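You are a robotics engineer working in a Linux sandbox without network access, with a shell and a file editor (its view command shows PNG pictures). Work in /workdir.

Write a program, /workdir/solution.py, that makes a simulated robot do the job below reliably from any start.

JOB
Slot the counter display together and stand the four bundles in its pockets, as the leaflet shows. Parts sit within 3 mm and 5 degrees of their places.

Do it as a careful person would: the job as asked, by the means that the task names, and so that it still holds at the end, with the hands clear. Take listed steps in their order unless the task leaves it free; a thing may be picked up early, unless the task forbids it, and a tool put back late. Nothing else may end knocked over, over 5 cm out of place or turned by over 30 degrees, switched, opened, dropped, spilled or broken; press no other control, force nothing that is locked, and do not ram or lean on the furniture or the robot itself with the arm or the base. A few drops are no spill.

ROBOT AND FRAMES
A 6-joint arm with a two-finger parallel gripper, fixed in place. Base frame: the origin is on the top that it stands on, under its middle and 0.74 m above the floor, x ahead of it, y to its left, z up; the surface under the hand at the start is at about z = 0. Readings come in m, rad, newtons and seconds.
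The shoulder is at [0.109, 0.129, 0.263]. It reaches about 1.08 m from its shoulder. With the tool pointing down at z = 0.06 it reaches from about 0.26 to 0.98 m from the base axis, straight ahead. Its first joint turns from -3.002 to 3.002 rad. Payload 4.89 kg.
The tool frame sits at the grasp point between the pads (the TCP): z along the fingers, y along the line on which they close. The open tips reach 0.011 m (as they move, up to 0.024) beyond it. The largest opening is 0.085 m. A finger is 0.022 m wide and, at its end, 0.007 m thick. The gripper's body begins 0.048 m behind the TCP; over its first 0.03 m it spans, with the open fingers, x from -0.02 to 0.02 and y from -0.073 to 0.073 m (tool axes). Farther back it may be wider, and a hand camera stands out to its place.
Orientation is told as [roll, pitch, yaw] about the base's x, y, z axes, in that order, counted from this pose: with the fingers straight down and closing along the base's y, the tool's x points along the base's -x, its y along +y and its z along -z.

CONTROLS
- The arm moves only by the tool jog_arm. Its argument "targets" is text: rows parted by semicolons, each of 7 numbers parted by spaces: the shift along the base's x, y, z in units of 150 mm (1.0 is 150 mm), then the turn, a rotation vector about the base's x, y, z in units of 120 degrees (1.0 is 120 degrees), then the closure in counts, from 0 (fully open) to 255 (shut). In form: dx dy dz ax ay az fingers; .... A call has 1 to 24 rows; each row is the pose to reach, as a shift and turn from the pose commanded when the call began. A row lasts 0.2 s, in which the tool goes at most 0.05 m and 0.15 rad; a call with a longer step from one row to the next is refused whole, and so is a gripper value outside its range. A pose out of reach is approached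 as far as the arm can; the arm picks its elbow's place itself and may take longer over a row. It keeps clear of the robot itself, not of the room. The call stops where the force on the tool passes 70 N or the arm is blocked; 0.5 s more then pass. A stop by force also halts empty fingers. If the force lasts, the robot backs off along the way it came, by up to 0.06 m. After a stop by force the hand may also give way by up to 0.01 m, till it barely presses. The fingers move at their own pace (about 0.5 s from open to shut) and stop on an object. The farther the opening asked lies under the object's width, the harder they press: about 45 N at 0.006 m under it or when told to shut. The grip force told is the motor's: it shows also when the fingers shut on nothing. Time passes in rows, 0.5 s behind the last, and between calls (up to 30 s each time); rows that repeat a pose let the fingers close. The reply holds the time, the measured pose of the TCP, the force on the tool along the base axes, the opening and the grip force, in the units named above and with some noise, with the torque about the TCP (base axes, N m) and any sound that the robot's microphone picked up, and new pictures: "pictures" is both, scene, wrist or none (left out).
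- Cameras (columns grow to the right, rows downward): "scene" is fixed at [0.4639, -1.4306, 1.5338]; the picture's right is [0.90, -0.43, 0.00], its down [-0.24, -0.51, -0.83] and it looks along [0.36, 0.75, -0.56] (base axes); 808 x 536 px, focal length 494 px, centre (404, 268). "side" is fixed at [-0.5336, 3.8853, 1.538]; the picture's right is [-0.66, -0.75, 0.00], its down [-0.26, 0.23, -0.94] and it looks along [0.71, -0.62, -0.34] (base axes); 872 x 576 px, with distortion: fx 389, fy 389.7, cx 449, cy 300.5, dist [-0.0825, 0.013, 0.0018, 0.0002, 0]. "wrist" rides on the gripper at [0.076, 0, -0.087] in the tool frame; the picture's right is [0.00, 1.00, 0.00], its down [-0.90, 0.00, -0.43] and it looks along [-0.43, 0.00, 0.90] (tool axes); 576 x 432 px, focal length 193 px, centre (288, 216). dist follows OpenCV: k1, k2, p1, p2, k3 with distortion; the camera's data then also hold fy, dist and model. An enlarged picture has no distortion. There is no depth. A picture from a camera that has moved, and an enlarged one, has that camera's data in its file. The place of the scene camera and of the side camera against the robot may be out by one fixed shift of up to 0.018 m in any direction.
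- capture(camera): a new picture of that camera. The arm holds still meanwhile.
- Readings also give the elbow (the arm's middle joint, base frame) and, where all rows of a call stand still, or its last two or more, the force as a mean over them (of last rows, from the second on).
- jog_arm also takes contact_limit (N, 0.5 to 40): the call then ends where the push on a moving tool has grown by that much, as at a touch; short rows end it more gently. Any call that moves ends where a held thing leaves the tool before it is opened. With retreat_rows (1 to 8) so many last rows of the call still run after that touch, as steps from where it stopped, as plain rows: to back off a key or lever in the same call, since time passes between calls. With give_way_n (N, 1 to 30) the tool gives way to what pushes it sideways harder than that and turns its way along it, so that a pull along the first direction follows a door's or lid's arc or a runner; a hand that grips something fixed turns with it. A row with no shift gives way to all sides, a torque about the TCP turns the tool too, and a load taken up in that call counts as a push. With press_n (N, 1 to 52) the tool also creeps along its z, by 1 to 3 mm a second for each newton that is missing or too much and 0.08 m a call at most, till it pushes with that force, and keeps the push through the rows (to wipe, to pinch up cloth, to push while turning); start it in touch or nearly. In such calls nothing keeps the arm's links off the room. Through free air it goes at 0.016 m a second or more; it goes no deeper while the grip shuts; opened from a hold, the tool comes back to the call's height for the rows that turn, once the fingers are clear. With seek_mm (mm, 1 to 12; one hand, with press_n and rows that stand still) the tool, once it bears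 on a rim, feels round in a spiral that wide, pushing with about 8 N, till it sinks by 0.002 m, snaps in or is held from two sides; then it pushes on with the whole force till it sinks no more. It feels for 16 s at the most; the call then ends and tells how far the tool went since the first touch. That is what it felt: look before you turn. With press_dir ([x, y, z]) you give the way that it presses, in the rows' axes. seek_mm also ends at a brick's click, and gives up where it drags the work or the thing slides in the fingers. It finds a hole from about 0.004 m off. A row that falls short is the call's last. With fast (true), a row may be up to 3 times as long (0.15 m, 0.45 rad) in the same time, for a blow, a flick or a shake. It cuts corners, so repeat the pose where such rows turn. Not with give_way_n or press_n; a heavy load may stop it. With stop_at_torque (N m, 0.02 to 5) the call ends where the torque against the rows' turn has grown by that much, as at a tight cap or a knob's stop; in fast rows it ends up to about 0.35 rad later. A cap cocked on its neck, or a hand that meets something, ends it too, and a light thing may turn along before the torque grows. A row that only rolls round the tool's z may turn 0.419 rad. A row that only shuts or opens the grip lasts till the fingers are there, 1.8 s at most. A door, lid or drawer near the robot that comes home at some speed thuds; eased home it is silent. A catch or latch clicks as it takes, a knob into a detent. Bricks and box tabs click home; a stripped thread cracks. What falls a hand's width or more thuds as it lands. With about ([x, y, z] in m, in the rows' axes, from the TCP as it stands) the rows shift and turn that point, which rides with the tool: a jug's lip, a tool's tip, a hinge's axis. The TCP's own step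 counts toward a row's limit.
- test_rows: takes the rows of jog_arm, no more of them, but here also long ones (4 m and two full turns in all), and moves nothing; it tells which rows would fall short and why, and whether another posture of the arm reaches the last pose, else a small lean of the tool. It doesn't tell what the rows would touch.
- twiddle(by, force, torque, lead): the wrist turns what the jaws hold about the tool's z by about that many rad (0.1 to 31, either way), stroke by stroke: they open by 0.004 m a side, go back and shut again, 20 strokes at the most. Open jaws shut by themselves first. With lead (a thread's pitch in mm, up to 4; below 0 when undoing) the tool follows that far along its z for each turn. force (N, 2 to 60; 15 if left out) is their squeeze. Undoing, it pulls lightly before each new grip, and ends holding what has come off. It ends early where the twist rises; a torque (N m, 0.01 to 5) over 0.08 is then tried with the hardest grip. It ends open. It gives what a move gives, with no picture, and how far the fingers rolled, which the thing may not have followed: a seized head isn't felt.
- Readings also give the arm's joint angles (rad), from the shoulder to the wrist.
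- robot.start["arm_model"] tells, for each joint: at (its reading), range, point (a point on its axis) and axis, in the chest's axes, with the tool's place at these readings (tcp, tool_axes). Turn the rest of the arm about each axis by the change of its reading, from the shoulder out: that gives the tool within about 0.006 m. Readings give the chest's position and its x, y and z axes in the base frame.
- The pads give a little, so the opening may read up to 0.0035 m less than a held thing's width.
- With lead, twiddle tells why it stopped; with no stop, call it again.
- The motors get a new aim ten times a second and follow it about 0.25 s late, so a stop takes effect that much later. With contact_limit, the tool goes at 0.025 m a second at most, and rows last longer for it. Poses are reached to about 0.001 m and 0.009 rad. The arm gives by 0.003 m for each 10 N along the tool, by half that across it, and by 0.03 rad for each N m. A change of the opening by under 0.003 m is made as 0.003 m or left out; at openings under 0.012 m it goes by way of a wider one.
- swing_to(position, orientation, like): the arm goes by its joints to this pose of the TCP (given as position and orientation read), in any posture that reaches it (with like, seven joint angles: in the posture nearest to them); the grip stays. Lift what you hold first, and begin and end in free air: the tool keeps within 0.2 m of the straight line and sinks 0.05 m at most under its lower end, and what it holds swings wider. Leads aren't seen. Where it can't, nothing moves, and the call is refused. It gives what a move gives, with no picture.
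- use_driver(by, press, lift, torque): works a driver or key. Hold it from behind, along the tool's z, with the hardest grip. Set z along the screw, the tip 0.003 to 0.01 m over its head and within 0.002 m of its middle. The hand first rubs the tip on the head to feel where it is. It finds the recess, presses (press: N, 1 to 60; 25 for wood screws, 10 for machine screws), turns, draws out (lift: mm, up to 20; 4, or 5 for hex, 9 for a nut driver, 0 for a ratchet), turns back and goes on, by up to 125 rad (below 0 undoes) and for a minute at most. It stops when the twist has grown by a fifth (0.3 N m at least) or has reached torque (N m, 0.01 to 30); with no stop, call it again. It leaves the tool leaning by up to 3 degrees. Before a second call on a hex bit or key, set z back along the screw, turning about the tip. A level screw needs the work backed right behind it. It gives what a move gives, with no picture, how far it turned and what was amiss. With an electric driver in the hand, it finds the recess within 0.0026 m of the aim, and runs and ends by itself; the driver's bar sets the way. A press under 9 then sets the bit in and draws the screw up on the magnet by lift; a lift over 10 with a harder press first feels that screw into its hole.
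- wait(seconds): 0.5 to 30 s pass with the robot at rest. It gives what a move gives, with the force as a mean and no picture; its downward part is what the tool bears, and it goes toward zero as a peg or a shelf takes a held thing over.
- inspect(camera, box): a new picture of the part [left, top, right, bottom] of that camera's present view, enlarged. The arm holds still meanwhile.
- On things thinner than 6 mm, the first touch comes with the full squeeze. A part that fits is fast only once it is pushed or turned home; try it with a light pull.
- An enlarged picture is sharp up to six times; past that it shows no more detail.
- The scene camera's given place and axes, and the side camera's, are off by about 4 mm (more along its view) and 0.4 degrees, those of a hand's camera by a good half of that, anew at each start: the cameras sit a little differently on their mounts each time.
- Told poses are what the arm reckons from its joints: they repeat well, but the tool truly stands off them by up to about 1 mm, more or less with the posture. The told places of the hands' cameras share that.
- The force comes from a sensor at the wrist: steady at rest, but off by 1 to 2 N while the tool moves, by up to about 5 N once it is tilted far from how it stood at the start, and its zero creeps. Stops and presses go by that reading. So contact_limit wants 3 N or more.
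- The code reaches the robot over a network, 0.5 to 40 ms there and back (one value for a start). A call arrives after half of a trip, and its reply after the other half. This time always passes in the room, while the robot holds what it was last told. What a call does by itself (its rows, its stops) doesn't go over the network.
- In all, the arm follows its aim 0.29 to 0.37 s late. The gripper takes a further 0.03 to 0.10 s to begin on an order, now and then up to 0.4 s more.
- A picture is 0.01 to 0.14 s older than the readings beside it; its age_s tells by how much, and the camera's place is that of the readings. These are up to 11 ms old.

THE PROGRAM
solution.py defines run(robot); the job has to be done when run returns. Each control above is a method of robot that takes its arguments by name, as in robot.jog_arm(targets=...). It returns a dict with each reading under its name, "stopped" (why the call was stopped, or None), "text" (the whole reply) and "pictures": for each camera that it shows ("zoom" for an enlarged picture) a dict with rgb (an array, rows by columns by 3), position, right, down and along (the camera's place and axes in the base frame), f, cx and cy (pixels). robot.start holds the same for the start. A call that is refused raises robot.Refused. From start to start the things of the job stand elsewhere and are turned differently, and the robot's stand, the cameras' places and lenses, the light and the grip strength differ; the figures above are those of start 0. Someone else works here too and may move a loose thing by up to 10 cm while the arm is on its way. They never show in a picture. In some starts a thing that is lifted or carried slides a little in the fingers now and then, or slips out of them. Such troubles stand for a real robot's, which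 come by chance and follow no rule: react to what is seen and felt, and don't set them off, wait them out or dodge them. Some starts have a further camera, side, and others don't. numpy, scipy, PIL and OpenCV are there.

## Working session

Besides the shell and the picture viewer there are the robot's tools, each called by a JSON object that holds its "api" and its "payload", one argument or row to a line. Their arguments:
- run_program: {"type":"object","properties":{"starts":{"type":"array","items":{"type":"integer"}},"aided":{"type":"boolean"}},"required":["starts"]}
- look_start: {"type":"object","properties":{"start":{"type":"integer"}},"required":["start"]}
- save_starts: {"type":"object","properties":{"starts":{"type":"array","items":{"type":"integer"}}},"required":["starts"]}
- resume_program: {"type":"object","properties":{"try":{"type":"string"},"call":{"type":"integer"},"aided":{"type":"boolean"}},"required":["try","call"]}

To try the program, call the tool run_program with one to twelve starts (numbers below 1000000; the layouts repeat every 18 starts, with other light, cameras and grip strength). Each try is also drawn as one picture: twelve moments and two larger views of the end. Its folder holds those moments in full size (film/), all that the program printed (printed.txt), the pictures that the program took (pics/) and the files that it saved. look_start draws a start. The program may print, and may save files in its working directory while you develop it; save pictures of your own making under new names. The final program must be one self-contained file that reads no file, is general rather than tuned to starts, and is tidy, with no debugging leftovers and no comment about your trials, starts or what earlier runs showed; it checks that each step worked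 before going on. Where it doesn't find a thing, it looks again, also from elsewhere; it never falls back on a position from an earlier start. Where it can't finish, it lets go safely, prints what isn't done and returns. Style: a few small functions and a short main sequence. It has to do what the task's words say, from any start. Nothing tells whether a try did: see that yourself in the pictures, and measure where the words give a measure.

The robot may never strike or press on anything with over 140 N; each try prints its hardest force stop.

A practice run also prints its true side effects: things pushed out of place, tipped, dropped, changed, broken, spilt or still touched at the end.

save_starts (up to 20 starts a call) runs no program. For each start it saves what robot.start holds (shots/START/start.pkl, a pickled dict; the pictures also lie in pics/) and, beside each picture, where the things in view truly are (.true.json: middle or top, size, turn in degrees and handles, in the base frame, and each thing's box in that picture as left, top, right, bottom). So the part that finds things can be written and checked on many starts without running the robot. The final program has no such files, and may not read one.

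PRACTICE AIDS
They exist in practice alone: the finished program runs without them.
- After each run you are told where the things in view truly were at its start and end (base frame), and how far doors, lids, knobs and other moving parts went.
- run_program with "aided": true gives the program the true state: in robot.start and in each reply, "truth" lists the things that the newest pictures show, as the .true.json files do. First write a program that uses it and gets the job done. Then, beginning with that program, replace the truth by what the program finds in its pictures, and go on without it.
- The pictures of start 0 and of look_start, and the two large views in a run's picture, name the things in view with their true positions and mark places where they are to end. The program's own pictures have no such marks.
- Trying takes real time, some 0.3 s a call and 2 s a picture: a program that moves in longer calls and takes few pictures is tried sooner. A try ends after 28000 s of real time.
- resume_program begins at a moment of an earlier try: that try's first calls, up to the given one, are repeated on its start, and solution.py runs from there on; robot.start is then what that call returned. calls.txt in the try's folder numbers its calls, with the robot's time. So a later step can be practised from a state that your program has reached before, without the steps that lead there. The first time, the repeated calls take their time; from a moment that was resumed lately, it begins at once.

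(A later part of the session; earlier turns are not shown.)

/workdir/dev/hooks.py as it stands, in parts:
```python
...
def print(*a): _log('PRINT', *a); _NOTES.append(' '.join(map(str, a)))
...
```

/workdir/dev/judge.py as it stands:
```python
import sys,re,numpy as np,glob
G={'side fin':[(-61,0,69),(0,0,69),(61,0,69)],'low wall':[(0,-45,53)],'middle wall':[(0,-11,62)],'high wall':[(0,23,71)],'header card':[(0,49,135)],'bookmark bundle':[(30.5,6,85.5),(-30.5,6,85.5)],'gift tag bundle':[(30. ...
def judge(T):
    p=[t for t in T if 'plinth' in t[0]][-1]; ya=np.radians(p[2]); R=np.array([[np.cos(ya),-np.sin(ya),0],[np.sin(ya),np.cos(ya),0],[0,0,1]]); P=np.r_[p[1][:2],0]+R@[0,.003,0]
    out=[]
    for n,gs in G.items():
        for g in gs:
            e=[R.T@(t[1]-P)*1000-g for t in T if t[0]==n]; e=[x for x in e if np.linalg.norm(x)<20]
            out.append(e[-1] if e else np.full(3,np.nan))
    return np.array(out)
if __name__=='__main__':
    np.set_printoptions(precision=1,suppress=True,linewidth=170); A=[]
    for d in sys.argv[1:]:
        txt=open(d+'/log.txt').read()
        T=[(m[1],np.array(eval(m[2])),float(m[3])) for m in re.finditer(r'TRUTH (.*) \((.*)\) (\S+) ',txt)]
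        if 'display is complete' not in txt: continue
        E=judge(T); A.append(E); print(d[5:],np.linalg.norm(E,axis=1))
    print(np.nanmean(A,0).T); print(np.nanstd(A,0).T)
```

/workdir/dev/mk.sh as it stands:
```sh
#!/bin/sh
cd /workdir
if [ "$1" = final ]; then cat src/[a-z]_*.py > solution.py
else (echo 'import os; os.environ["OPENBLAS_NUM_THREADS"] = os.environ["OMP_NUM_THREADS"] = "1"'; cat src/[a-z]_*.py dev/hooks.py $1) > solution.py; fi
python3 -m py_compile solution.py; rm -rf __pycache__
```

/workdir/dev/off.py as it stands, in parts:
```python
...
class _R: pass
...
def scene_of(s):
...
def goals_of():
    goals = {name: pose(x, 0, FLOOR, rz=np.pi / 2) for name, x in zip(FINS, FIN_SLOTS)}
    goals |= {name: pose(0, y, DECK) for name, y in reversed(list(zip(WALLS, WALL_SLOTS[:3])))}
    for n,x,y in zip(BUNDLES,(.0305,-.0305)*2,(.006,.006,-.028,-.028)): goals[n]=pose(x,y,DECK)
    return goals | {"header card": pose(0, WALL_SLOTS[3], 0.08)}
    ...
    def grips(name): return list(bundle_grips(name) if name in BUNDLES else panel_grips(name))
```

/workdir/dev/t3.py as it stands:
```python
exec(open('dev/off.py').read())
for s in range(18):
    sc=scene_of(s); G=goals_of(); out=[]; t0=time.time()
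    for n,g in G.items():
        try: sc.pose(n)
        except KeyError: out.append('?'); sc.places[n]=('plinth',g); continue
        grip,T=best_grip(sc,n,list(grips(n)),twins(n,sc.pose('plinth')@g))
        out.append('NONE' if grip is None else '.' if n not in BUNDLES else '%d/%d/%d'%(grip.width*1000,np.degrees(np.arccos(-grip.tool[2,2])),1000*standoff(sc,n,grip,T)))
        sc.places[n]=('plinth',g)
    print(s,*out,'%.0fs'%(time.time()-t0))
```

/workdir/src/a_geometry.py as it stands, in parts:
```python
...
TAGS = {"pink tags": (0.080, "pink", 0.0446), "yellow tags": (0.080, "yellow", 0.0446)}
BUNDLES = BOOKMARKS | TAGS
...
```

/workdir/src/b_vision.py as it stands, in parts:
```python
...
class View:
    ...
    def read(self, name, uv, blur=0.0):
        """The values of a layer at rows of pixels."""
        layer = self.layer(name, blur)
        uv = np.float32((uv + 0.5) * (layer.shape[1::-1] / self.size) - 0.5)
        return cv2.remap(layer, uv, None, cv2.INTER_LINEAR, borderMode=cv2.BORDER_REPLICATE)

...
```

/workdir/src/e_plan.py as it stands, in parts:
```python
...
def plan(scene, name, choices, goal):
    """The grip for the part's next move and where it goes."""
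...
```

{"api": "run_program", "payload": {
  "starts": [24,2],
  "aided": true
}}

```text
start 24: the program ran to its end; ended at 634 s after 373 calls; force stops 0; side effects: none; picture: runs/030_start24/film.png
truly, at the start (base frame, m): display plinth middle [0.555, -0.46, 0.014], turned -19.0 degrees; side fin middle [0.243, -0.584, 0.069], turned 143.0 degrees; side fin middle [0.27, -0.548, 0.069], turned 143.0 degrees; side fin middle [0.297, -0.512, 0.069], turned 143.0 degrees; low wall middle [0.707, -0.267, 0.035], turned 44.0 degrees; middle wall middle [0.672, -0.231, 0.044], turned 44.0 degrees; high wall middle [0.638, -0.195, 0.053], turned 44.0 degrees; header card middle [0.603, -0.159, 0.065], turned 44.0 degrees; gift tag bundle middle [0.459, -0.757, 0.04], turned -97.0 degrees; gift tag bundle middle [0.452, -0.602, 0.04], turned 177.0 degrees; bookmark bundle middle [0.151, -0.633, 0.058], turned 1.0 degrees; bookmark bundle middle [0.647, -0.591, 0.058], turned -85.0 degrees; display leaflet middle [0.327, -0.189, 0.133], turned 42.0 degrees; panel stand middle [0.655, -0.213, 0.013], turned 44.0 degrees; card box middle [0.601, 0.149, 0.018], turned 40.0 degrees
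truly, at the end (base frame, m): display plinth middle [0.555, -0.46, 0.014], turned -19.0 degrees; side fin middle [0.615, -0.477, 0.069], turned 71.0 degrees; side fin middle [0.557, -0.457, 0.069], turned 71.0 degrees; side fin middle [0.499, -0.438, 0.069], turned 71.0 degrees; low wall middle [0.707, -0.267, 0.035], turned 44.0 degrees; middle wall middle [0.642, -0.2, 0.028], turned 44.0 degrees; high wall middle [0.564, -0.436, 0.071], turned -18.0 degrees; header card middle [0.603, -0.159, 0.065], turned 44.0 degrees; gift tag bundle middle [0.459, -0.757, 0.04], turned -97.0 degrees; gift tag bundle middle [0.452, -0.602, 0.04], turned 177.0 degrees; bookmark bundle middle [0.151, -0.633, 0.058], turned 1.0 degrees; bookmark bundle middle [0.647, -0.591, 0.058], turned -85.0 degrees
880s cpu 462; plan RLRL; DROP[116] second fin; T[120] the part slipped out of the fingers; press[133] second fin; press[143] second fin; press[153] second fin; F[168] second fin; DROP[235] third fin; T[239] the part slipped out of the fingers; press[252] third fin; DROP[278] high wall; T[282] the part slipped out of the fingers; press[299] high wall; TOPPLE[315] middle wall; T[319] the part slipped out of the fingers; T[330] the fingers did not get hold of the middle wall; T[342] the fingers did not get hold of the middle wall; T[354] the fingers did not get hold of the middle wall; T[361] the middle wall does not show in the wall stand; F[372] middle wall; T[372] there is no way to grip the middle wall; Stopped: there is no way to grip the middle wall.; Not in place: low wall, middle wall, header card, purple bookmarks, green bookmarks, pink tags, yellow tags

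start 2: the program ran to its end; ended at 613 s after 370 calls; force stops 0; side effects: none; picture: runs/030_start2/film.png
truly, at the start (base frame, m): display plinth middle [0.47, -0.455, 0.014], turned -38.0 degrees; side fin middle [0.264, -0.597, 0.069], turned 159.0 degrees; side fin middle [0.28, -0.555, 0.069], turned 159.0 degrees; side fin middle [0.297, -0.514, 0.069], turned 159.0 degrees; low wall middle [0.745, -0.271, 0.035], turned 53.0 degrees; middle wall middle [0.705, -0.241, 0.044], turned 53.0 degrees; high wall middle [0.664, -0.211, 0.053], turned 53.0 degrees; header card middle [0.624, -0.181, 0.065], turned 53.0 degrees; gift tag bundle middle [0.511, -0.706, 0.04], turned -130.0 degrees; gift tag bundle middle [0.337, -0.775, 0.04], turned -160.0 degrees; bookmark bundle middle [0.372, -0.677, 0.058], turned 114.0 degrees; bookmark bundle middle [0.628, -0.386, 0.058], turned 112.0 degrees; display leaflet middle [0.332, -0.166, 0.133], turned 40.0 degrees; panel stand middle [0.684, -0.226, 0.013], turned 53.0 degrees
truly, at the end (base frame, m): display plinth middle [0.47, -0.455, 0.014], turned -38.0 degrees; side fin middle [0.52, -0.491, 0.069], turned 52.0 degrees; side fin middle [0.472, -0.453, 0.069], turned 52.0 degrees; side fin middle [0.424, -0.416, 0.069], turned 52.0 degrees; low wall middle [0.745, -0.271, 0.035], turned 53.0 degrees; middle wall middle [0.67, -0.215, 0.028], turned 54.0 degrees; high wall middle [0.486, -0.435, 0.071], turned -38.0 degrees; header card middle [0.624, -0.181, 0.065], turned 53.0 degrees; gift tag bundle middle [0.511, -0.706, 0.04], turned -130.0 degrees; gift tag bundle middle [0.337, -0.775, 0.04], turned -160.0 degrees; bookmark bundle middle [0.372, -0.677, 0.058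], turned 114.0 degrees; bookmark bundle middle [0.628, -0.386, 0.058], turned 112.0 degrees
701s cpu 306; plan RLRL; DROP[116] second fin; T[120] the part slipped out of the fingers; press[133] second fin; press[143] second fin; press[153] second fin; F[168] second fin; DROP[229] third fin; T[233] the part slipped out of the fingers; press[246] third fin; press[256] third fin; DROP[285] high wall; T[289] the part slipped out of the fingers; press[306] high wall; TOPPLE[322] middle wall; T[326] the part slipped out of the fingers; T[337] the fingers did not get hold of the middle wall; T[349] the fingers did not get hold of the middle wall; T[359] the middle wall does not show in the wall stand; F[369] middle wall; T[369] there is no way to grip the middle wall; Stopped: there is no way to grip the middle wall.; Not in place: low wall, middle wall, header card, purple bookmarks, green bookmarks, pink tags, yellow tags
```

```bash
cd /workdir && dev/mk.sh final && diff -U2 dev/final_a.py solution.py; python3 -m pyflakes solution.py 2>&1 | head; grep -n -i "truth\|open(\|pickle\|_log\|environ" solution.py; wc -l solution.py
```

```text
--- dev/final_a.py	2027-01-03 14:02:20.254986660 +0000
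+++ solution.py	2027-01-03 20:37:01.210567451 +0000
@@ -7,4 +7,5 @@
 import itertools
 from collections import namedtuple
+from contextlib import suppress
 from dataclasses import dataclass, field
 
@@ -188,4 +189,5 @@
 TAGS = {"pink tags": (0.080, "pink", 0.0446), "yellow tags": (0.080, "yellow", 0.0446)}
 BUNDLES = BOOKMARKS | TAGS
+PARTS = (*FINS, *WALLS, *BUNDLES)
 SLOTS = {name: lines(ring(0.0025, 0.0605, DECK)).at(pose(x)) for name, x in zip(FINS, FIN_SLOTS)}
 SHAPES = {"plinth": plinth_shape(), "leaflet": leaflet_shape(),
@@ -196,4 +198,9 @@
 
 
+def top_edge(name, x=0.0):
+    """The height of a part, at x from its middle."""
+    return fin_top(x) if name in FINS else (WALLS | BUNDLES)[name][0]
+
+
 def finger_reach(opening):
     """How far the finger tips stand beyond the TCP."""
@@ -508,5 +515,5 @@
         for _, T in sorted(rough, key=lambda result: -result[0])[:4]:
             score, T = search(views, shape, T, (span / 2, span / 2, 0, 0, 0, 0.2), span / 9, solids)
-            if distance(apply(T, [shape.edges.mean(0)]), solids)[0] > 0.004:
+            if distance(apply(T, [shape.edges.mean(0)]), solids)[0] > 0.001:
                 found.append((score, T))
     return max(found, key=lambda result: result[0])
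@@ -533,4 +540,5 @@
         self.opening = WIDE
         self.hold = 0.0     # the width of what the fingers hold
+        self.knocks = 0
         self.lens = robot.start["pictures"]["wrist"]
         self.bracket = inv(self.tool) @ camera_pose(self.lens)
@@ -609,4 +617,7 @@
             except self.robot.Refused as refusal:
                 raise Trouble(f"a move was refused ({refusal})") from refusal
+            if not options and "passed its limit" in self.readings["text"]:
+                self.knocks += 1
+                raise Trouble("the hand ran into something")
             short = norm(offset(self.tool, poses[-1]) * (1, 1, 1, 0.1, 0.1, 0.1)) > 0.004
             if self.readings["stopped"] or (short and "out of reach" in self.readings["text"]):
@@ -660,5 +671,8 @@
 
 TELLTALES = {"leaflet": ["paper"], "plinth": ["blue"], "wall stand": ["brown", "red", "teal", "orange"],
-             "fin stand": ["brown", "card"], **{name: [colour] for name, (_, colour, _) in BUNDLES.items()}}
+             "fin stand": ["brown", "card"], **{name: ["card"] for name in FINS},
+             **{name: [kind[1]] for name, kind in (WALLS | BUNDLES).items()}}
+HOMES = ({name: ("fin stand", pose(0, y, FLOOR)) for name, y in zip(FINS, spread(0.045, 3))}
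+         | {name: ("wall stand", pose(0, y, FLOOR)) for name, y in zip(WALLS, spread(0.075, 4))})
 
 
@@ -668,6 +682,5 @@
     def __init__(self, arm):
         self.arm = arm
-        self.places = {name: ("fin stand", pose(0, y, FLOOR)) for name, y in zip(FINS, spread(0.045, 3))}
-        self.places |= {name: ("wall stand", pose(0, y, FLOOR)) for name, y in zip(WALLS, spread(0.075, 4))}
+        self.places = dict(HOMES)
         self.overview = []      # wide pictures of the table
         self.upset = False      # whether something has fallen
@@ -760,11 +773,26 @@
 
 def lying(name, pitch=0.0, roll=0.0):
-    """The pose of a bundle that has fallen over, with its middle over the origin and its lowest corner on the table."""
-    T = pose(rx=np.pi / 2 - pitch) @ pose(z=-BUNDLES[name][0] / 2, rz=roll)
+    """The pose of a part that has fallen over, with its middle over the origin and its lowest corner on the table."""
+    T = pose(rx=np.pi / 2 - pitch) @ pose(z=-top_edge(name) / 2, rz=roll)
     return raised(T, -apply(T, SHAPES[name].edges)[:, 2].min())
 
 
 def upturned(name):
-    return pose(z=BUNDLES[name][0], rx=np.pi)
+    return pose(z=top_edge(name), rx=np.pi)
+
+
+def fallen_poses(name):
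+    """How a part may stand, lie or lean after a fall, on the table or on top of something else."""
+    if name in BUNDLES:
+        slants = np.r_[lattice(spread(1.2, 9), [0, np.pi / 2]), lattice([0], spread(1.2, 4))]
+        rests = [np.eye(4), upturned(name)] + [lying(name, *slant) for slant in slants]
+    else:
+        rests = [pose(ry=-0.17), pose(ry=0.17)] + [lying(name, pitch) for pitch in np.linspace(0, np.pi, 33)]
+    return [raised(rest, level) for rest in rests for level in np.arange(0, 0.14 if name in BUNDLES else 0.03, 0.026)]
+
+
+def same_place(name, A, B):
+    middle = 0, 0, top_edge(name) / 2
+    return norm(apply(A, middle) - apply(B, middle)) < 0.012
 
 
@@ -773,12 +801,10 @@
     T, slack = (footprint(T), ON_TABLE) if T[2, 2] > 0.99 and T[2, 3] < 0.006 else (T, ANYHOW)
     T, _, share = fit(views, scene.model(name), T, slack, scene.solids(name), reach)
-    return T, share
+    mistaken = name in FINS and any(same_place(name, T, scene.pose(fin)) for fin in FINS if fin != name)
+    return T, 0.0 if mistaken else share
 
 
 def sightings(scene, name):
-    """Scores and poses at which a thing may show in the overview, best first.
-
-    After a fall a bundle may stand, lie or lean, on the table or on top of something else.
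-    """
+    """Scores and poses at which a thing may show in the overview, best first."""
     def seen(rest):
         score, T = detect(scene.overview, scene.shape(name).at(rest), TELLTALES[name], scene.solids(name), last)
@@ -786,11 +812,8 @@
 
     last = scene.pose(name)[:2, 3] if scene.sought == name else None
-    if name not in BUNDLES or not scene.upset:
+    if name not in PARTS or not scene.upset:
         return [seen(np.eye(4))]
-    slants = np.r_[lattice(spread(1.2, 9), [0, np.pi / 2]), lattice([0], spread(1.2, 4))]
-    rests = [np.eye(4), upturned(name)] + [lying(name, *slant) for slant in slants]
-    rough = [seen(raised(rest, level)) for rest in rests for level in np.arange(0, 0.14, 0.026)]
     found = [search(scene.overview, SHAPES[name], T, (0.009,) * 3 + (0,) * 3, 0.002, scene.solids(name), 2)
-             for score, T in rough if score > 0.3]
+             for score, T in map(seen, fallen_poses(name)) if score > 0.3]
     return sorted(found, key=lambda result: -result[0])
 
@@ -828,7 +851,11 @@
 
 def find_fallen(scene, name):
-    """Find a bundle that has fallen, and any other that it has knocked over."""
+    """Find a part that may have fallen, and any bundle that it has knocked over."""
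     scene.upset = True
     look_for(scene, name)
+    if name in HOMES:
+        stand, slot = HOMES[name]
+        if same_place(name, scene.pose(name), scene.pose(stand) @ slot):
+            scene.places[name] = stand, slot
     for other in BUNDLES:
         if other != name and scene.carrier(other) == "table":
@@ -850,5 +877,5 @@
     quality, T = max(map(seen, ways_up), key=lambda result: result[0])
     shift = norm(apply(T, shape.edges) - apply(before, shape.edges), axis=1).mean()
-    least, leeway = (1.4, np.inf) if name in BUNDLES else (1.0, 0.007) if scene.sought == name else (1.3, 0.003)
+    least, leeway = (1.4, np.inf) if name in PARTS else (1.0, 0.007) if scene.sought == name else (1.3, 0.003)
     if quality < least or shift > leeway:
         look_for(scene, name)
@@ -900,5 +927,5 @@
     bearing = bearing_of(scene, scene.pose("plinth"))
     survey(scene, bearing, [(-0.5, 0.62)])
-    find(scene, list(TELLTALES), bearing)
+    find(scene, [name for name in TELLTALES if name not in HOMES], bearing)
 
 
@@ -922,8 +949,9 @@
 @dataclass
 class Grip:
-    tool: np.ndarray    # the tool's pose in the part's frame
+    tool: np.ndarray        # the tool's pose in the part's frame
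     width: float
     cost: float = 0.0
-    roll: float = 0.0   # how far askew the fingers come to the part; shutting them sets it square
+    roll: float = 0.0       # how far askew the fingers come to the part; shutting them sets it square
+    shallow: bool = False   # whether it only serves to right the part
 
     @property
@@ -936,5 +964,5 @@
     def approach(self):
         """The opening with which the fingers come to the part."""
-        return min(self.width + (0.016 if self.width > 0.01 else 0.012), WIDE)
+        return min(self.width + (0.016 if self.width > 0.01 else 0.008 if self.shallow else 0.012), WIDE)
 
     @property
@@ -949,5 +977,5 @@
         return Grip(T @ DOWN @ pose(ry=lean) @ pose(z=bite - finger_reach(width)), width, cost + 20 * width, roll)
 
-    height, ends = BUNDLES[name][0], (np.eye(4), upturned(name))
+    height, ends = top_edge(name), (np.eye(4), upturned(name))
     for yaw, width in zip(np.radians([0, 90, 180, 270]), (0.026, 0.05) * 2):
         for end, depth, lean in itertools.product(ends, (0.019, 0.01), np.radians(spread(60, 9))):
@@ -961,12 +989,15 @@
 
 
-def grips(name):
-    """The ways to take a part."""
-    if name in BUNDLES:
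-        return list(bundle_grips(name))
-    if name in FINS:
-        return [Grip(pose(0.006, 0, 0.08, rz=yaw) @ DOWN, 2 * HALF, yaw / 6) for yaw in (0, np.pi)]
-    height = WALLS[name][0] + (0.004 if WALLS[name][0] < 0.08 else -0.004)
-    return [Grip(pose(rz=yaw) @ pose(-0.021, 0, height) @ DOWN, 2 * HALF) for yaw in (0, np.pi)]
+def panel_grips(name):
+    """Grips by the faces: a deep one near the middle and, for a panel that has toppled, shallow ones along its top."""
+    height, width = top_edge(name), 2 * HALF
+    for yaw in (0, np.pi):
+        if name in FINS:
+            yield Grip(pose(0.006, 0, 0.08, rz=yaw) @ DOWN, width, yaw / 6)
+        else:
+            yield Grip(pose(rz=yaw) @ pose(-0.021, 0, height + (0.004 if height < 0.08 else -0.004)) @ DOWN, width)
+        for x, lean in lattice([-0.028, 0.028, 0.06], spread(0.5, 5)):
+            tips = pose(x, 0, top_edge(name, x) - 0.008, ry=lean)
+            yield Grip(tips @ pose(z=finger_reach(width), rz=yaw) @ DOWN, width, 20 * abs(x), shallow=True)
 
 
@@ -1036,6 +1067,7 @@
 
 def options(scene, name, choices, goal):
-    """Where a part may go next, and with which grips: onto the plinth, else onto a handier spot, upright if it can."""
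-    steep, top = ([grip for grip in choices if grip.tool[2, 2] < limit and not grip.roll] for limit in (-0.85, -0.45))
+    """Where a part may go next, and with which grips: onto the plinth, else to a handier place, upright if it can."""
+    sure = [grip for grip in choices if not (grip.roll or grip.shallow)]
+    steep, top = ([grip for grip in sure if grip.tool[2, 2] < limit] for limit in (-0.85, -0.45))
     yield "plinth", twins(name, scene.pose("plinth") @ goal), steep
     if name in BUNDLES:
@@ -1047,4 +1079,7 @@
             effort(scene, name, T @ rest @ grip.tool, grip.approach, 0.003) < np.inf for grip in raising)], choices
         yield "table", [T @ upturned(name) for T in spots], choices
+    elif scene.carrier(name) == "table":
+        stand, slot = HOMES[name]
+        yield stand, twins(name, scene.pose(stand) @ slot), choices
 
 
@@ -1072,4 +1107,5 @@
         T, share = best_fit(views, SHAPES[name], T, slides, (0.002, 0.0003, 0, 0.02, 0, 0.003), others)
         if share < 0.7:
+            scene.lose(name)
             raise Trouble(f"the {name} does not show in the {base}")
         scene.set(name, T, base)
@@ -1203,5 +1239,5 @@
     score, T = proud if proud[0] > near[0] + 0.02 else near
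     T, _, share = fit(views, shape, T, (0.002, 0.002, 0.002, 0.01, 0.02, 0.02), others, 0.001)
-    return offset(goal @ middle, T @ middle) if score + share > 1.1 else None
+    return offset(goal @ middle, T @ middle) if score + share > (1.1 if name in BUNDLES else 1.4) else None
 
 
@@ -1225,5 +1261,5 @@
     arm.fingers(0.0)
     for x in (0.006,) if name in FINS else (-0.03, 0.03):
-        T = tips_at(arm, scene.pose(name) @ pose(x, 0, fin_top(x) if name in FINS else WALLS[name][0]), 0.0)
+        T = tips_at(arm, scene.pose(name) @ pose(x, 0, top_edge(name, x)), 0.0)
         if scene.clearance([T], 0.0, name) > 0:
             travel(scene, raised(T, 0.055))
@@ -1235,5 +1271,5 @@
     """The ways to pinch the top of a bundle in its pocket: the room left, the width, the onset and the hold."""
     for width, depth, turn in ((0.05, 0.005, 0.0), (0.026, 0.015, np.pi / 2)):
-        hold = tips_at(scene.arm, scene.pose(name) @ pose(z=BUNDLES[name][0] - depth, rz=turn), width)
+        hold = tips_at(scene.arm, scene.pose(name) @ pose(z=top_edge(name) - depth, rz=turn), width)
         for shift in spread(0.004, 17):
             onset = hold @ pose(y=shift)
@@ -1304,5 +1340,5 @@
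 def install(scene, name, goal):
     """Bring a part to its place on the plinth and check it there."""
-    choices = grips(name)
+    choices = list(bundle_grips(name) if name in BUNDLES else panel_grips(name))
     for _ in range(16):
         grip, place = plan(scene, name, choices, goal)
@@ -1316,4 +1352,6 @@
                 discourage(grip, choices)
             recover(scene, name, grip, origin, place)
+        if scene.arm.knocks > 1:
+            break
         if scene.carrier(name) == "plinth":
             if near_place(check(scene, name, goal)):
@@ -1321,6 +1359,4 @@
             scene.lose(name)
         if scene.carrier(name) == "unknown":
-            if name not in BUNDLES:
-                break
             find_fallen(scene, name)
     raise Trouble(f"the {name} could not be brought to its place")
@@ -1344,5 +1380,6 @@
     except (Trouble, robot.Refused) as trouble:
         print(f"Stopped: {trouble}.")
-        let_go(scene)
-        missing = [name for name in (*FINS, *WALLS, *BUNDLES) if scene.carrier(name) != "plinth"]
+        with suppress(Trouble):
+            let_go(scene)
+        missing = [name for name in PARTS if scene.carrier(name) != "plinth"]
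     print("Not in place: " + ", ".join(missing) if missing else "The display is complete.")
python3.13: No module named pyflakes
1385 solution.py
```

```bash
cd /workdir && python3 dev/t3.py 2>&1 | cut -c1-160 | tail -20; cat dev/j2.py
```

```text
0 . . . . . . 26/0/0 26/0/0 50/14/0 50/0/10 . 15s
1 . . . . . . 50/30/0 26/14/0 50/0/0 50/0/10 . 18s
2 . . . . . . 26/0/0 26/0/0 50/0/0 50/0/10 . 18s
3 . . . . . . 26/0/0 26/0/0 50/0/0 NONE . 11s
4 . . . . . . 26/0/0 26/0/0 50/0/0 NONE . 13s
5 . . . . . . 26/0/0 26/0/0 50/14/0 50/0/10 . 12s
6 . . . . . . 26/0/0 26/0/0 50/0/0 50/0/10 . 19s
7 . . . . . . 26/0/0 26/0/0 50/0/0 NONE . 12s
8 . . . . . . 26/0/0 26/0/0 50/0/0 50/0/10 . 18s
9 . . . . . . 26/0/0 26/0/0 50/0/0 50/0/10 . 18s
10 . . . . . . 26/0/0 26/0/0 50/0/0 50/0/10 . 18s
11 . . . . . . 26/0/0 26/14/0 50/0/0 50/0/10 . 20s
12 . . . . . . 26/0/0 26/14/0 50/0/0 50/14/12 . 14s
13 . . . . . . 26/0/0 26/0/0 50/0/0 ? . 10s
14 . . . . . . 26/0/0 26/0/0 50/0/0 50/0/10 . 21s
15 . . . . . . 26/0/0 26/0/0 50/0/0 50/0/10 . 18s
16 . . . . . . 26/0/0 26/0/0 50/0/0 50/0/10 . 14s
17 . . . . . . 26/0/0 26/0/0 50/0/0 50/0/10 . 13s
import sys,numpy as np; sys.path.insert(0,'dev')
from judge import judge
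np.set_printoptions(precision=1,suppress=True,linewidth=170)
N=['side fin']*3+['low wall','middle wall','high wall','header card']+['gift tag bundle']*2+['bookmark bundle']*2
for l in sys.stdin:
    v=list(map(float,l.split())); s,px,py,ya=v[:4]; P=np.reshape(v[4:],(11,3))*(1,-1,1)/1000
    E=judge([('plinth',np.array([px,-py,0])/1000,ya)]+[(n,p,0) for n,p in zip(N,P)]); print(int(s),np.linalg.norm(E,axis=1),'max %.1f'%np.linalg.norm(E,axis=1).max())
```

```bash
cd /workdir && cat dev/t3.py; cat > dev/t21.py <<'E'
import sys; sys.argv=['x']
exec(open('dev/off.py').read())
bare_table=lambda *a: 1.0
for s in (3,4,7):
  for flip in (1,-1):
    G=goals_of(); sc=scene_of(s)
    for n in BUNDLES: G[n][0,3]*=flip
    out=[]
    for name in G:
        if name in TAGS:
            for k in range(4):
                try: g,pl=plan(sc,name,grips(name),G[name])
                except Trouble: out.append('NONE'); break
                sc.places[name]=pl; out.append('%d>%s'%(g.width*1000,pl[0]))
                if pl[0]=='plinth': break
        sc.places[name]='plinth',G[name]
    print(s,flip,out,flush=True)
E
python3 dev/t21.py
```

```text
exec(open('dev/off.py').read())
for s in range(18):
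    sc=scene_of(s); G=goals_of(); out=[]; t0=time.time()
    for n,g in G.items():
        try: sc.pose(n)
        except KeyError: out.append('?'); sc.places[n]=('plinth',g); continue
        grip,T=best_grip(sc,n,list(grips(n)),twins(n,sc.pose('plinth')@g))
        out.append('NONE' if grip is None else '.' if n not in BUNDLES else '%d/%d/%d'%(grip.width*1000,np.degrees(np.arccos(-grip.tool[2,2])),1000*standoff(sc,n,grip,T)))
        sc.places[n]=('plinth',g)
    print(s,*out,'%.0fs'%(time.time()-t0))
3 1 ['50>plinth', '26>table', '50>plinth']
3 -1 ['50>plinth', '26>table', '50>plinth']
4 1 ['50>plinth', '26>table', '50>plinth']
4 -1 ['50>plinth', '26>table', '50>plinth']
7 1 ['50>plinth', '26>table', '50>plinth']
7 -1 ['50>plinth', '26>table', '50>plinth']
```

```bash
cd /workdir && cp solution.py dev/final_b.py && mkdir -p dev/src_031 && cp src/* dev/src_031/ && md5sum solution.py
```

```text
efb9c3a70b214279e4437a07eca48e4e  solution.py
```

{"api": "run_program", "payload": {
  "starts": [13116,14125,15134,16143,17152,18161]
}}

```text
start 13116: the program ran to its end; ended at 771 s after 506 calls; force stops 0; side effects: none; picture: runs/031_start13116/film.png
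truly, at the start (base frame, m): display plinth middle [0.503, -0.56, 0.014], turned 23.0 degrees; side fin middle [0.257, -0.711, 0.069], turned 131.0 degrees; side fin middle [0.291, -0.682, 0.069], turned 131.0 degrees; side fin middle [0.325, -0.652, 0.069], turned 131.0 degrees; low wall middle [0.791, -0.434, 0.035], turned 51.0 degrees; middle wall middle [0.753, -0.402, 0.044], turned 51.0 degrees; high wall middle [0.714, -0.371, 0.053], turned 51.0 degrees; header card middle [0.675, -0.339, 0.065], turned 51.0 degrees; gift tag bundle middle [0.145, -0.821, 0.04], turned -89.0 degrees; gift tag bundle middle [0.339, -0.903, 0.04], turned -17.0 degrees; bookmark bundle middle [0.454, -0.767, 0.058], turned 178.0 degrees; bookmark bundle middle [0.216, -0.898, 0.058], turned -70.0 degrees; card box middle [-0.134, -0.658, 0.018], turned 53.0 degrees; panel stand middle [0.291, -0.682, 0.013], turned 131.0 degrees; display leaflet middle [0.364, -0.312, 0.133], turned 35.0 degrees
truly, at the end (base frame, m): display plinth middle [0.503, -0.56, 0.014], turned 23.0 degrees; side fin middle [0.557, -0.534, 0.069], turned 113.0 degrees; side fin middle [0.502, -0.558, 0.069], turned 113.0 degrees; side fin middle [0.446, -0.582, 0.069], turned 113.0 degrees; low wall middle [0.519, -0.599, 0.053], turned -157.0 degrees; middle wall middle [0.506, -0.568, 0.062], turned -157.0 degrees; high wall middle [0.493, -0.536, 0.071], turned -157.0 degrees; header card middle [0.482, -0.513, 0.135], turned -157.0 degrees; gift tag bundle middle [0.485, -0.595, 0.068], turned 23.0 degrees; gift tag bundle middle [0.541, -0.571, 0.068], turned -157.0 degrees; bookmark bundle middle [0.472, -0.564, 0.086], turned -157.0 degrees; bookmark bundle middle [0.527, -0.54, 0.086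], turned 23.0 degrees; display leaflet middle [0.364, -0.312, 0.133], turned 35.0 degrees; panel stand middle [0.291, -0.682, 0.013], turned 131.0 degrees; panel stand middle [0.733, -0.386, 0.013], turned 51.0 degrees
Trying again: the part slipped out of the fingers.
The display is complete.

start 14125: the program ran to its end; ended at 606 s after 417 calls; force stops 0; side effects: none; picture: runs/031_start14125/film.png
truly, at the start (base frame, m): display plinth middle [0.417, -0.525, 0.014], turned 59.0 degrees; side fin middle [0.215, -0.708, 0.069], turned 137.0 degrees; side fin middle [0.246, -0.675, 0.069], turned 137.0 degrees; side fin middle [0.277, -0.642, 0.069], turned 137.0 degrees; low wall middle [0.73, -0.393, 0.035], turned 42.0 degrees; middle wall middle [0.697, -0.355, 0.044], turned 42.0 degrees; high wall middle [0.663, -0.318, 0.053], turned 42.0 degrees; header card middle [0.63, -0.281, 0.065], turned 42.0 degrees; gift tag bundle middle [0.389, -0.724, 0.04], turned 75.0 degrees; gift tag bundle middle [0.291, -0.825, 0.04], turned -123.0 degrees; bookmark bundle middle [0.147, -0.824, 0.058], turned -11.0 degrees; bookmark bundle middle [0.383, -0.816, 0.058], turned 113.0 degrees; display leaflet middle [0.296, -0.252, 0.133], turned 62.0 degrees; panel stand middle [0.68, -0.337, 0.013], turned 42.0 degrees
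truly, at the end (base frame, m): display plinth middle [0.417, -0.525, 0.014], turned 59.0 degrees; side fin middle [0.446, -0.472, 0.069], turned 149.0 degrees; side fin middle [0.414, -0.523, 0.069], turned 149.0 degrees; side fin middle [0.383, -0.575, 0.069], turned 149.0 degrees; low wall middle [0.453, -0.547, 0.053], turned -122.0 degrees; middle wall middle [0.424, -0.529, 0.062], turned -122.0 degrees; high wall middle [0.395, -0.511, 0.071], turned -122.0 degrees; header card middle [0.373, -0.498, 0.135], turned -121.0 degrees; gift tag bundle middle [0.422, -0.564, 0.068], turned 58.0 degrees; gift tag bundle middle [0.454, -0.511, 0.068], turned -121.0 degrees; bookmark bundle middle [0.394, -0.546, 0.086], turned -122.0 degrees; bookmark bundle middle [0.426, -0.494, 0.086], turned 59.0 degrees; panel stand middle [0.246, -0.675, 0.013], turned 137.0 degrees; panel stand middle [0.68, -0.337, 0.013], turned 42.0 degrees; display leaflet middle [0.296, -0.252, 0.133], turned 62.0 degrees
The display is complete.

start 15134: the program ran to its end; ended at 688 s after 462 calls; force stops 0; side effects: none; picture: runs/031_start15134/film.png
truly, at the start (base frame, m): display plinth middle [0.507, -0.45, 0.014], turned -164.0 degrees; side fin middle [0.308, -0.66, 0.069], turned 148.0 degrees; side fin middle [0.332, -0.622, 0.069], turned 148.0 degrees; side fin middle [0.356, -0.584, 0.069], turned 148.0 degrees; low wall middle [0.788, -0.329, 0.035], turned 66.0 degrees; middle wall middle [0.742, -0.309, 0.044], turned 66.0 degrees; high wall middle [0.696, -0.288, 0.053], turned 66.0 degrees; header card middle [0.651, -0.268, 0.065], turned 66.0 degrees; gift tag bundle middle [0.648, -0.618, 0.04], turned -139.0 degrees; gift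 tag bundle middle [0.496, -0.663, 0.04], turned 138.0 degrees; bookmark bundle middle [0.337, -0.806, 0.058], turned -32.0 degrees; bookmark bundle middle [0.486, -0.739, 0.058], turned 64.0 degrees; card box middle [0.636, 0.113, 0.018], turned 40.0 degrees
truly, at the end (base frame, m): display plinth middle [0.508, -0.45, 0.014], turned -164.0 degrees; side fin middle [0.45, -0.47, 0.069], turned -74.0 degrees; side fin middle [0.509, -0.453, 0.069], turned -74.0 degrees; side fin middle [0.567, -0.435, 0.069], turned -74.0 degrees; low wall middle [0.496, -0.409, 0.053], turned -163.0 degrees; middle wall middle [0.506, -0.442, 0.062], turned -163.0 degrees; high wall middle [0.515, -0.475, 0.071], turned -164.0 degrees; header card middle [0.523, -0.5, 0.135], turned -163.0 degrees; gift tag bundle middle [0.53, -0.416, 0.068], turned -163.0 degrees; gift tag bundle middle [0.471, -0.434, 0.068], turned -164.0 degrees; bookmark bundle middle [0.539, -0.45, 0.086], turned 16.0 degrees; bookmark bundle middle [0.48, -0.467, 0.086], turned -164.0 degrees; display leaflet middle [0.256, -0.325, 0.133], turned 43.0 degrees; panel stand middle [0.719, -0.298, 0.013], turned 66.0 degrees; panel stand middle [0.332, -0.623, 0.013], turned 148.0 degrees
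The display is complete.

start 16143: the program ran to its end; ended at 626 s after 428 calls; force stops 0; side effects: none; picture: runs/031_start16143/film.png
truly, at the start (base frame, m): display plinth middle [0.37, -0.481, 0.014], turned -98.0 degrees; side fin middle [0.153, -0.636, 0.069], turned 155.0 degrees; side fin middle [0.172, -0.595, 0.069], turned 155.0 degrees; side fin middle [0.191, -0.554, 0.069], turned 155.0 degrees; low wall middle [0.556, -0.309, 0.035], turned 42.0 degrees; middle wall middle [0.523, -0.272, 0.044], turned 42.0 degrees; high wall middle [0.489, -0.235, 0.053], turned 42.0 degrees; header card middle [0.456, -0.198, 0.065], turned 42.0 degrees; gift tag bundle middle [0.32, -0.671, 0.04], turned -21.0 degrees; gift tag bundle middle [0.267, -0.785, 0.04], turned -81.0 degrees; bookmark bundle middle [0.126, -0.829, 0.058], turned -146.0 degrees; bookmark bundle middle [0.044, -0.719, 0.058], turned -106.0 degrees; panel stand middle [0.172, -0.595, 0.013], turned 155.0 degrees; display leaflet middle [0.167, -0.233, 0.133], turned 36.0 degrees
truly, at the end (base frame, m): display plinth middle [0.37, -0.481, 0.014], turned -98.0 degrees; side fin middle [0.365, -0.542, 0.069], turned -8.0 degrees; side fin middle [0.373, -0.482, 0.069], turned -8.0 degrees; side fin middle [0.382, -0.421, 0.069], turned -8.0 degrees; low wall middle [0.329, -0.475, 0.053], turned -98.0 degrees; middle wall middle [0.363, -0.48, 0.062], turned -98.0 degrees; high wall middle [0.396, -0.485, 0.071], turned -98.0 degrees; header card middle [0.422, -0.489, 0.135], turned -98.0 degrees; gift tag bundle middle [0.349, -0.447, 0.068], turned 81.0 degrees; gift tag bundle middle [0.341, -0.507, 0.068], turned 82.0 degrees; bookmark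 bundle middle [0.384, -0.452, 0.086], turned -98.0 degrees; bookmark bundle middle [0.375, -0.512, 0.086], turned -98.0 degrees; panel stand middle [0.506, -0.253, 0.013], turned 42.0 degrees; panel stand middle [0.172, -0.595, 0.013], turned 155.0 degrees; display leaflet middle [0.167, -0.233, 0.133], turned 36.0 degrees
The display is complete.

start 17152: the program ran to its end; ended at 597 s after 422 calls; force stops 0; side effects: none; picture: runs/031_start17152/film.png
truly, at the start (base frame, m): display plinth middle [0.563, -0.571, 0.014], turned 144.0 degrees; side fin middle [0.302, -0.706, 0.069], turned 153.0 degrees; side fin middle [0.322, -0.666, 0.069], turned 153.0 degrees; side fin middle [0.343, -0.626, 0.069], turned 153.0 degrees; low wall middle [0.744, -0.392, 0.035], turned 33.0 degrees; middle wall middle [0.717, -0.35, 0.044], turned 33.0 degrees; high wall middle [0.69, -0.308, 0.053], turned 33.0 degrees; header card middle [0.663, -0.265, 0.065], turned 33.0 degrees; gift tag bundle middle [0.751, -0.535, 0.04], turned -132.0 degrees; gift tag bundle middle [0.152, -0.692, 0.04], turned -109.0 degrees; bookmark bundle middle [0.241, -0.857, 0.058], turned 117.0 degrees; bookmark bundle middle [0.419, -0.445, 0.058], turned -30.0 degrees; display leaflet middle [0.322, -0.283, 0.133], turned 46.0 degrees; panel stand middle [0.704, -0.329, 0.013], turned 33.0 degrees
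truly, at the end (base frame, m): display plinth middle [0.563, -0.571, 0.014], turned 144.0 degrees; side fin middle [0.512, -0.538, 0.069], turned -126.0 degrees; side fin middle [0.561, -0.574, 0.069], turned -126.0 degrees; side fin middle [0.611, -0.61, 0.069], turned -126.0 degrees; low wall middle [0.588, -0.538, 0.054], turned -36.0 degrees; middle wall middle [0.568, -0.565, 0.063], turned -36.0 degrees; high wall middle [0.548, -0.593, 0.071], turned -36.0 degrees; header card middle [0.533, -0.614, 0.135], turned -36.0 degrees; gift tag bundle middle [0.601, -0.568, 0.068], turned 143.0 degrees; gift tag bundle middle [0.553, -0.533, 0.068], turned 144.0 degrees; bookmark bundle middle [0.582, -0.596, 0.086], turned 144.0 degrees; bookmark bundle middle [0.532, -0.561, 0.086], turned -36.0 degrees; panel stand middle [0.703, -0.328, 0.013], turned 33.0 degrees; display leaflet middle [0.322, -0.283, 0.133], turned 46.0 degrees; panel stand middle [0.322, -0.666, 0.013], turned 153.0 degrees
The display is complete.

start 18161: the program ran to its end; ended at 614 s after 419 calls; force stops 0; side effects: none; picture: runs/031_start18161/film.png
truly, at the start (base frame, m): display plinth middle [0.503, -0.491, 0.014], turned -77.0 degrees; side fin middle [0.266, -0.673, 0.069], turned 104.0 degrees; side fin middle [0.31, -0.662, 0.069], turned 104.0 degrees; side fin middle [0.354, -0.651, 0.069], turned 104.0 degrees; low wall middle [0.747, -0.263, 0.035], turned 74.0 degrees; middle wall middle [0.699, -0.25, 0.044], turned 74.0 degrees; high wall middle [0.651, -0.236, 0.053], turned 74.0 degrees; header card middle [0.603, -0.223, 0.065], turned 74.0 degrees; gift tag bundle middle [0.339, -0.354, 0.04], turned -156.0 degrees; gift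 tag bundle middle [0.231, -0.544, 0.04], turned -4.0 degrees; bookmark bundle middle [0.162, -0.757, 0.058], turned 91.0 degrees; bookmark bundle middle [0.217, -0.818, 0.058], turned 175.0 degrees; display leaflet middle [0.204, -0.26, 0.133], turned 50.0 degrees; card box middle [-0.169, -0.552, 0.018], turned 53.0 degrees; panel stand middle [0.31, -0.662, 0.013], turned 104.0 degrees
truly, at the end (base frame, m): display plinth middle [0.503, -0.491, 0.014], turned -77.0 degrees; side fin middle [0.519, -0.549, 0.069], turned 13.0 degrees; side fin middle [0.506, -0.49, 0.069], turned 13.0 degrees; side fin middle [0.492, -0.431, 0.069], turned 13.0 degrees; low wall middle [0.462, -0.5, 0.053], turned 103.0 degrees; middle wall middle [0.495, -0.492, 0.062], turned 103.0 degrees; high wall middle [0.528, -0.485, 0.071], turned 103.0 degrees; header card middle [0.553, -0.479, 0.135], turned 103.0 degrees; gift tag bundle middle [0.472, -0.466, 0.068], turned -76.0 degrees; gift tag bundle middle [0.484, -0.527, 0.068], turned 103.0 degrees; bookmark bundle middle [0.504, -0.459, 0.086], turned 103.0 degrees; bookmark bundle middle [0.517, -0.517, 0.086], turned 103.0 degrees; panel stand middle [0.675, -0.243, 0.013], turned 74.0 degrees; panel stand middle [0.31, -0.662, 0.013], turned 104.0 degrees
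The display is complete.
```

```bash
cd /workdir && md5sum solution.py dev/final_b.py && python3 dev/j2.py <<'EOF'
13116 503 560 23 557 534 69 502 558 69 446 582 69 519 599 53 506 568 62 493 536 71 482 513 135 485 595 68 541 571 68 472 564 86 527 540 86
14125 417 525 59 446 472 69 414 523 69 383 575 69 453 547 53 424 529 62 395 511 71 373 498 135 422 564 68 454 511 68 394 546 86 426 494 86
15134 508 450 -164 450 470 69 509 453 69 567 435 69 496 409 53 506 442 62 515 475 71 523 500 135 530 416 68 471 434 68 539 450 86 480 467 86
16143 370 481 -98 365 542 69 373 482 69 382 421 69 329 475 53 363 480 62 396 485 71 422 489 135 349 447 68 341 507 68 384 452 86 375 512 86
17152 563 571 144 512 538 69 561 574 69 611 610 69 588 538 54 568 565 63 548 593 71 533 614 135 601 568 68 553 533 68 582 596 86 532 561 86
18161 503 491 -77 519 549 69 506 490 69 492 431 69 462 500 53 495 492 62 528 485 71 553 479 135 472 466 68 484 527 68 504 459 86 517 517 86
EOF
cat dev/j2.py; ls -d runs/031_*; ls runs/031_*13116*
```

```text
efb9c3a70b214279e4437a07eca48e4e  solution.py
efb9c3a70b214279e4437a07eca48e4e  dev/final_b.py
13116 [1.  0.8 1.1 0.5 0.6 0.2 1.1 0.8 0.9 0.2 0.3] max 1.1
14125 [0.7 0.6 0.8 0.4 0.2 0.7 0.6 1.1 0.8 0.7 0.7] max 1.1
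15134 [1.2 0.2 0.4 0.8 0.4 0.2 0.7 1.3 1.  0.9 1.6] max 1.6
16143 [0.5 0.6 0.5 0.6 0.9 0.5 0.9 0.8 1.  0.7 0.6] max 1.0
17152 [0.8 0.6 0.4 1.4 1.1 1.  1.1 1.3 0.7 0.2 1.5] max 1.5
18161 [0.2 0.3 1.  0.5 0.8 0.4 0.7 2.4 1.1 1.6 0.9] max 2.4
import sys,numpy as np; sys.path.insert(0,'dev')
from judge import judge
np.set_printoptions(precision=1,suppress=True,linewidth=170)
N=['side fin']*3+['low wall','middle wall','high wall','header card']+['gift tag bundle']*2+['bookmark bundle']*2
for l in sys.stdin:
    v=list(map(float,l.split())); s,px,py,ya=v[:4]; P=np.reshape(v[4:],(11,3))*(1,-1,1)/1000
    E=judge([('plinth',np.array([px,-py,0])/1000,ya)]+[(n,p,0) for n,p in zip(N,P)]); print(int(s),np.linalg.norm(E,axis=1),'max %.1f'%np.linalg.norm(E,axis=1).max())
runs/031_start13116
runs/031_start14125
runs/031_start15134
runs/031_start16143
runs/031_start17152
runs/031_start18161
calls.txt
film
film.png
pics
printed.txt
solution.py
```

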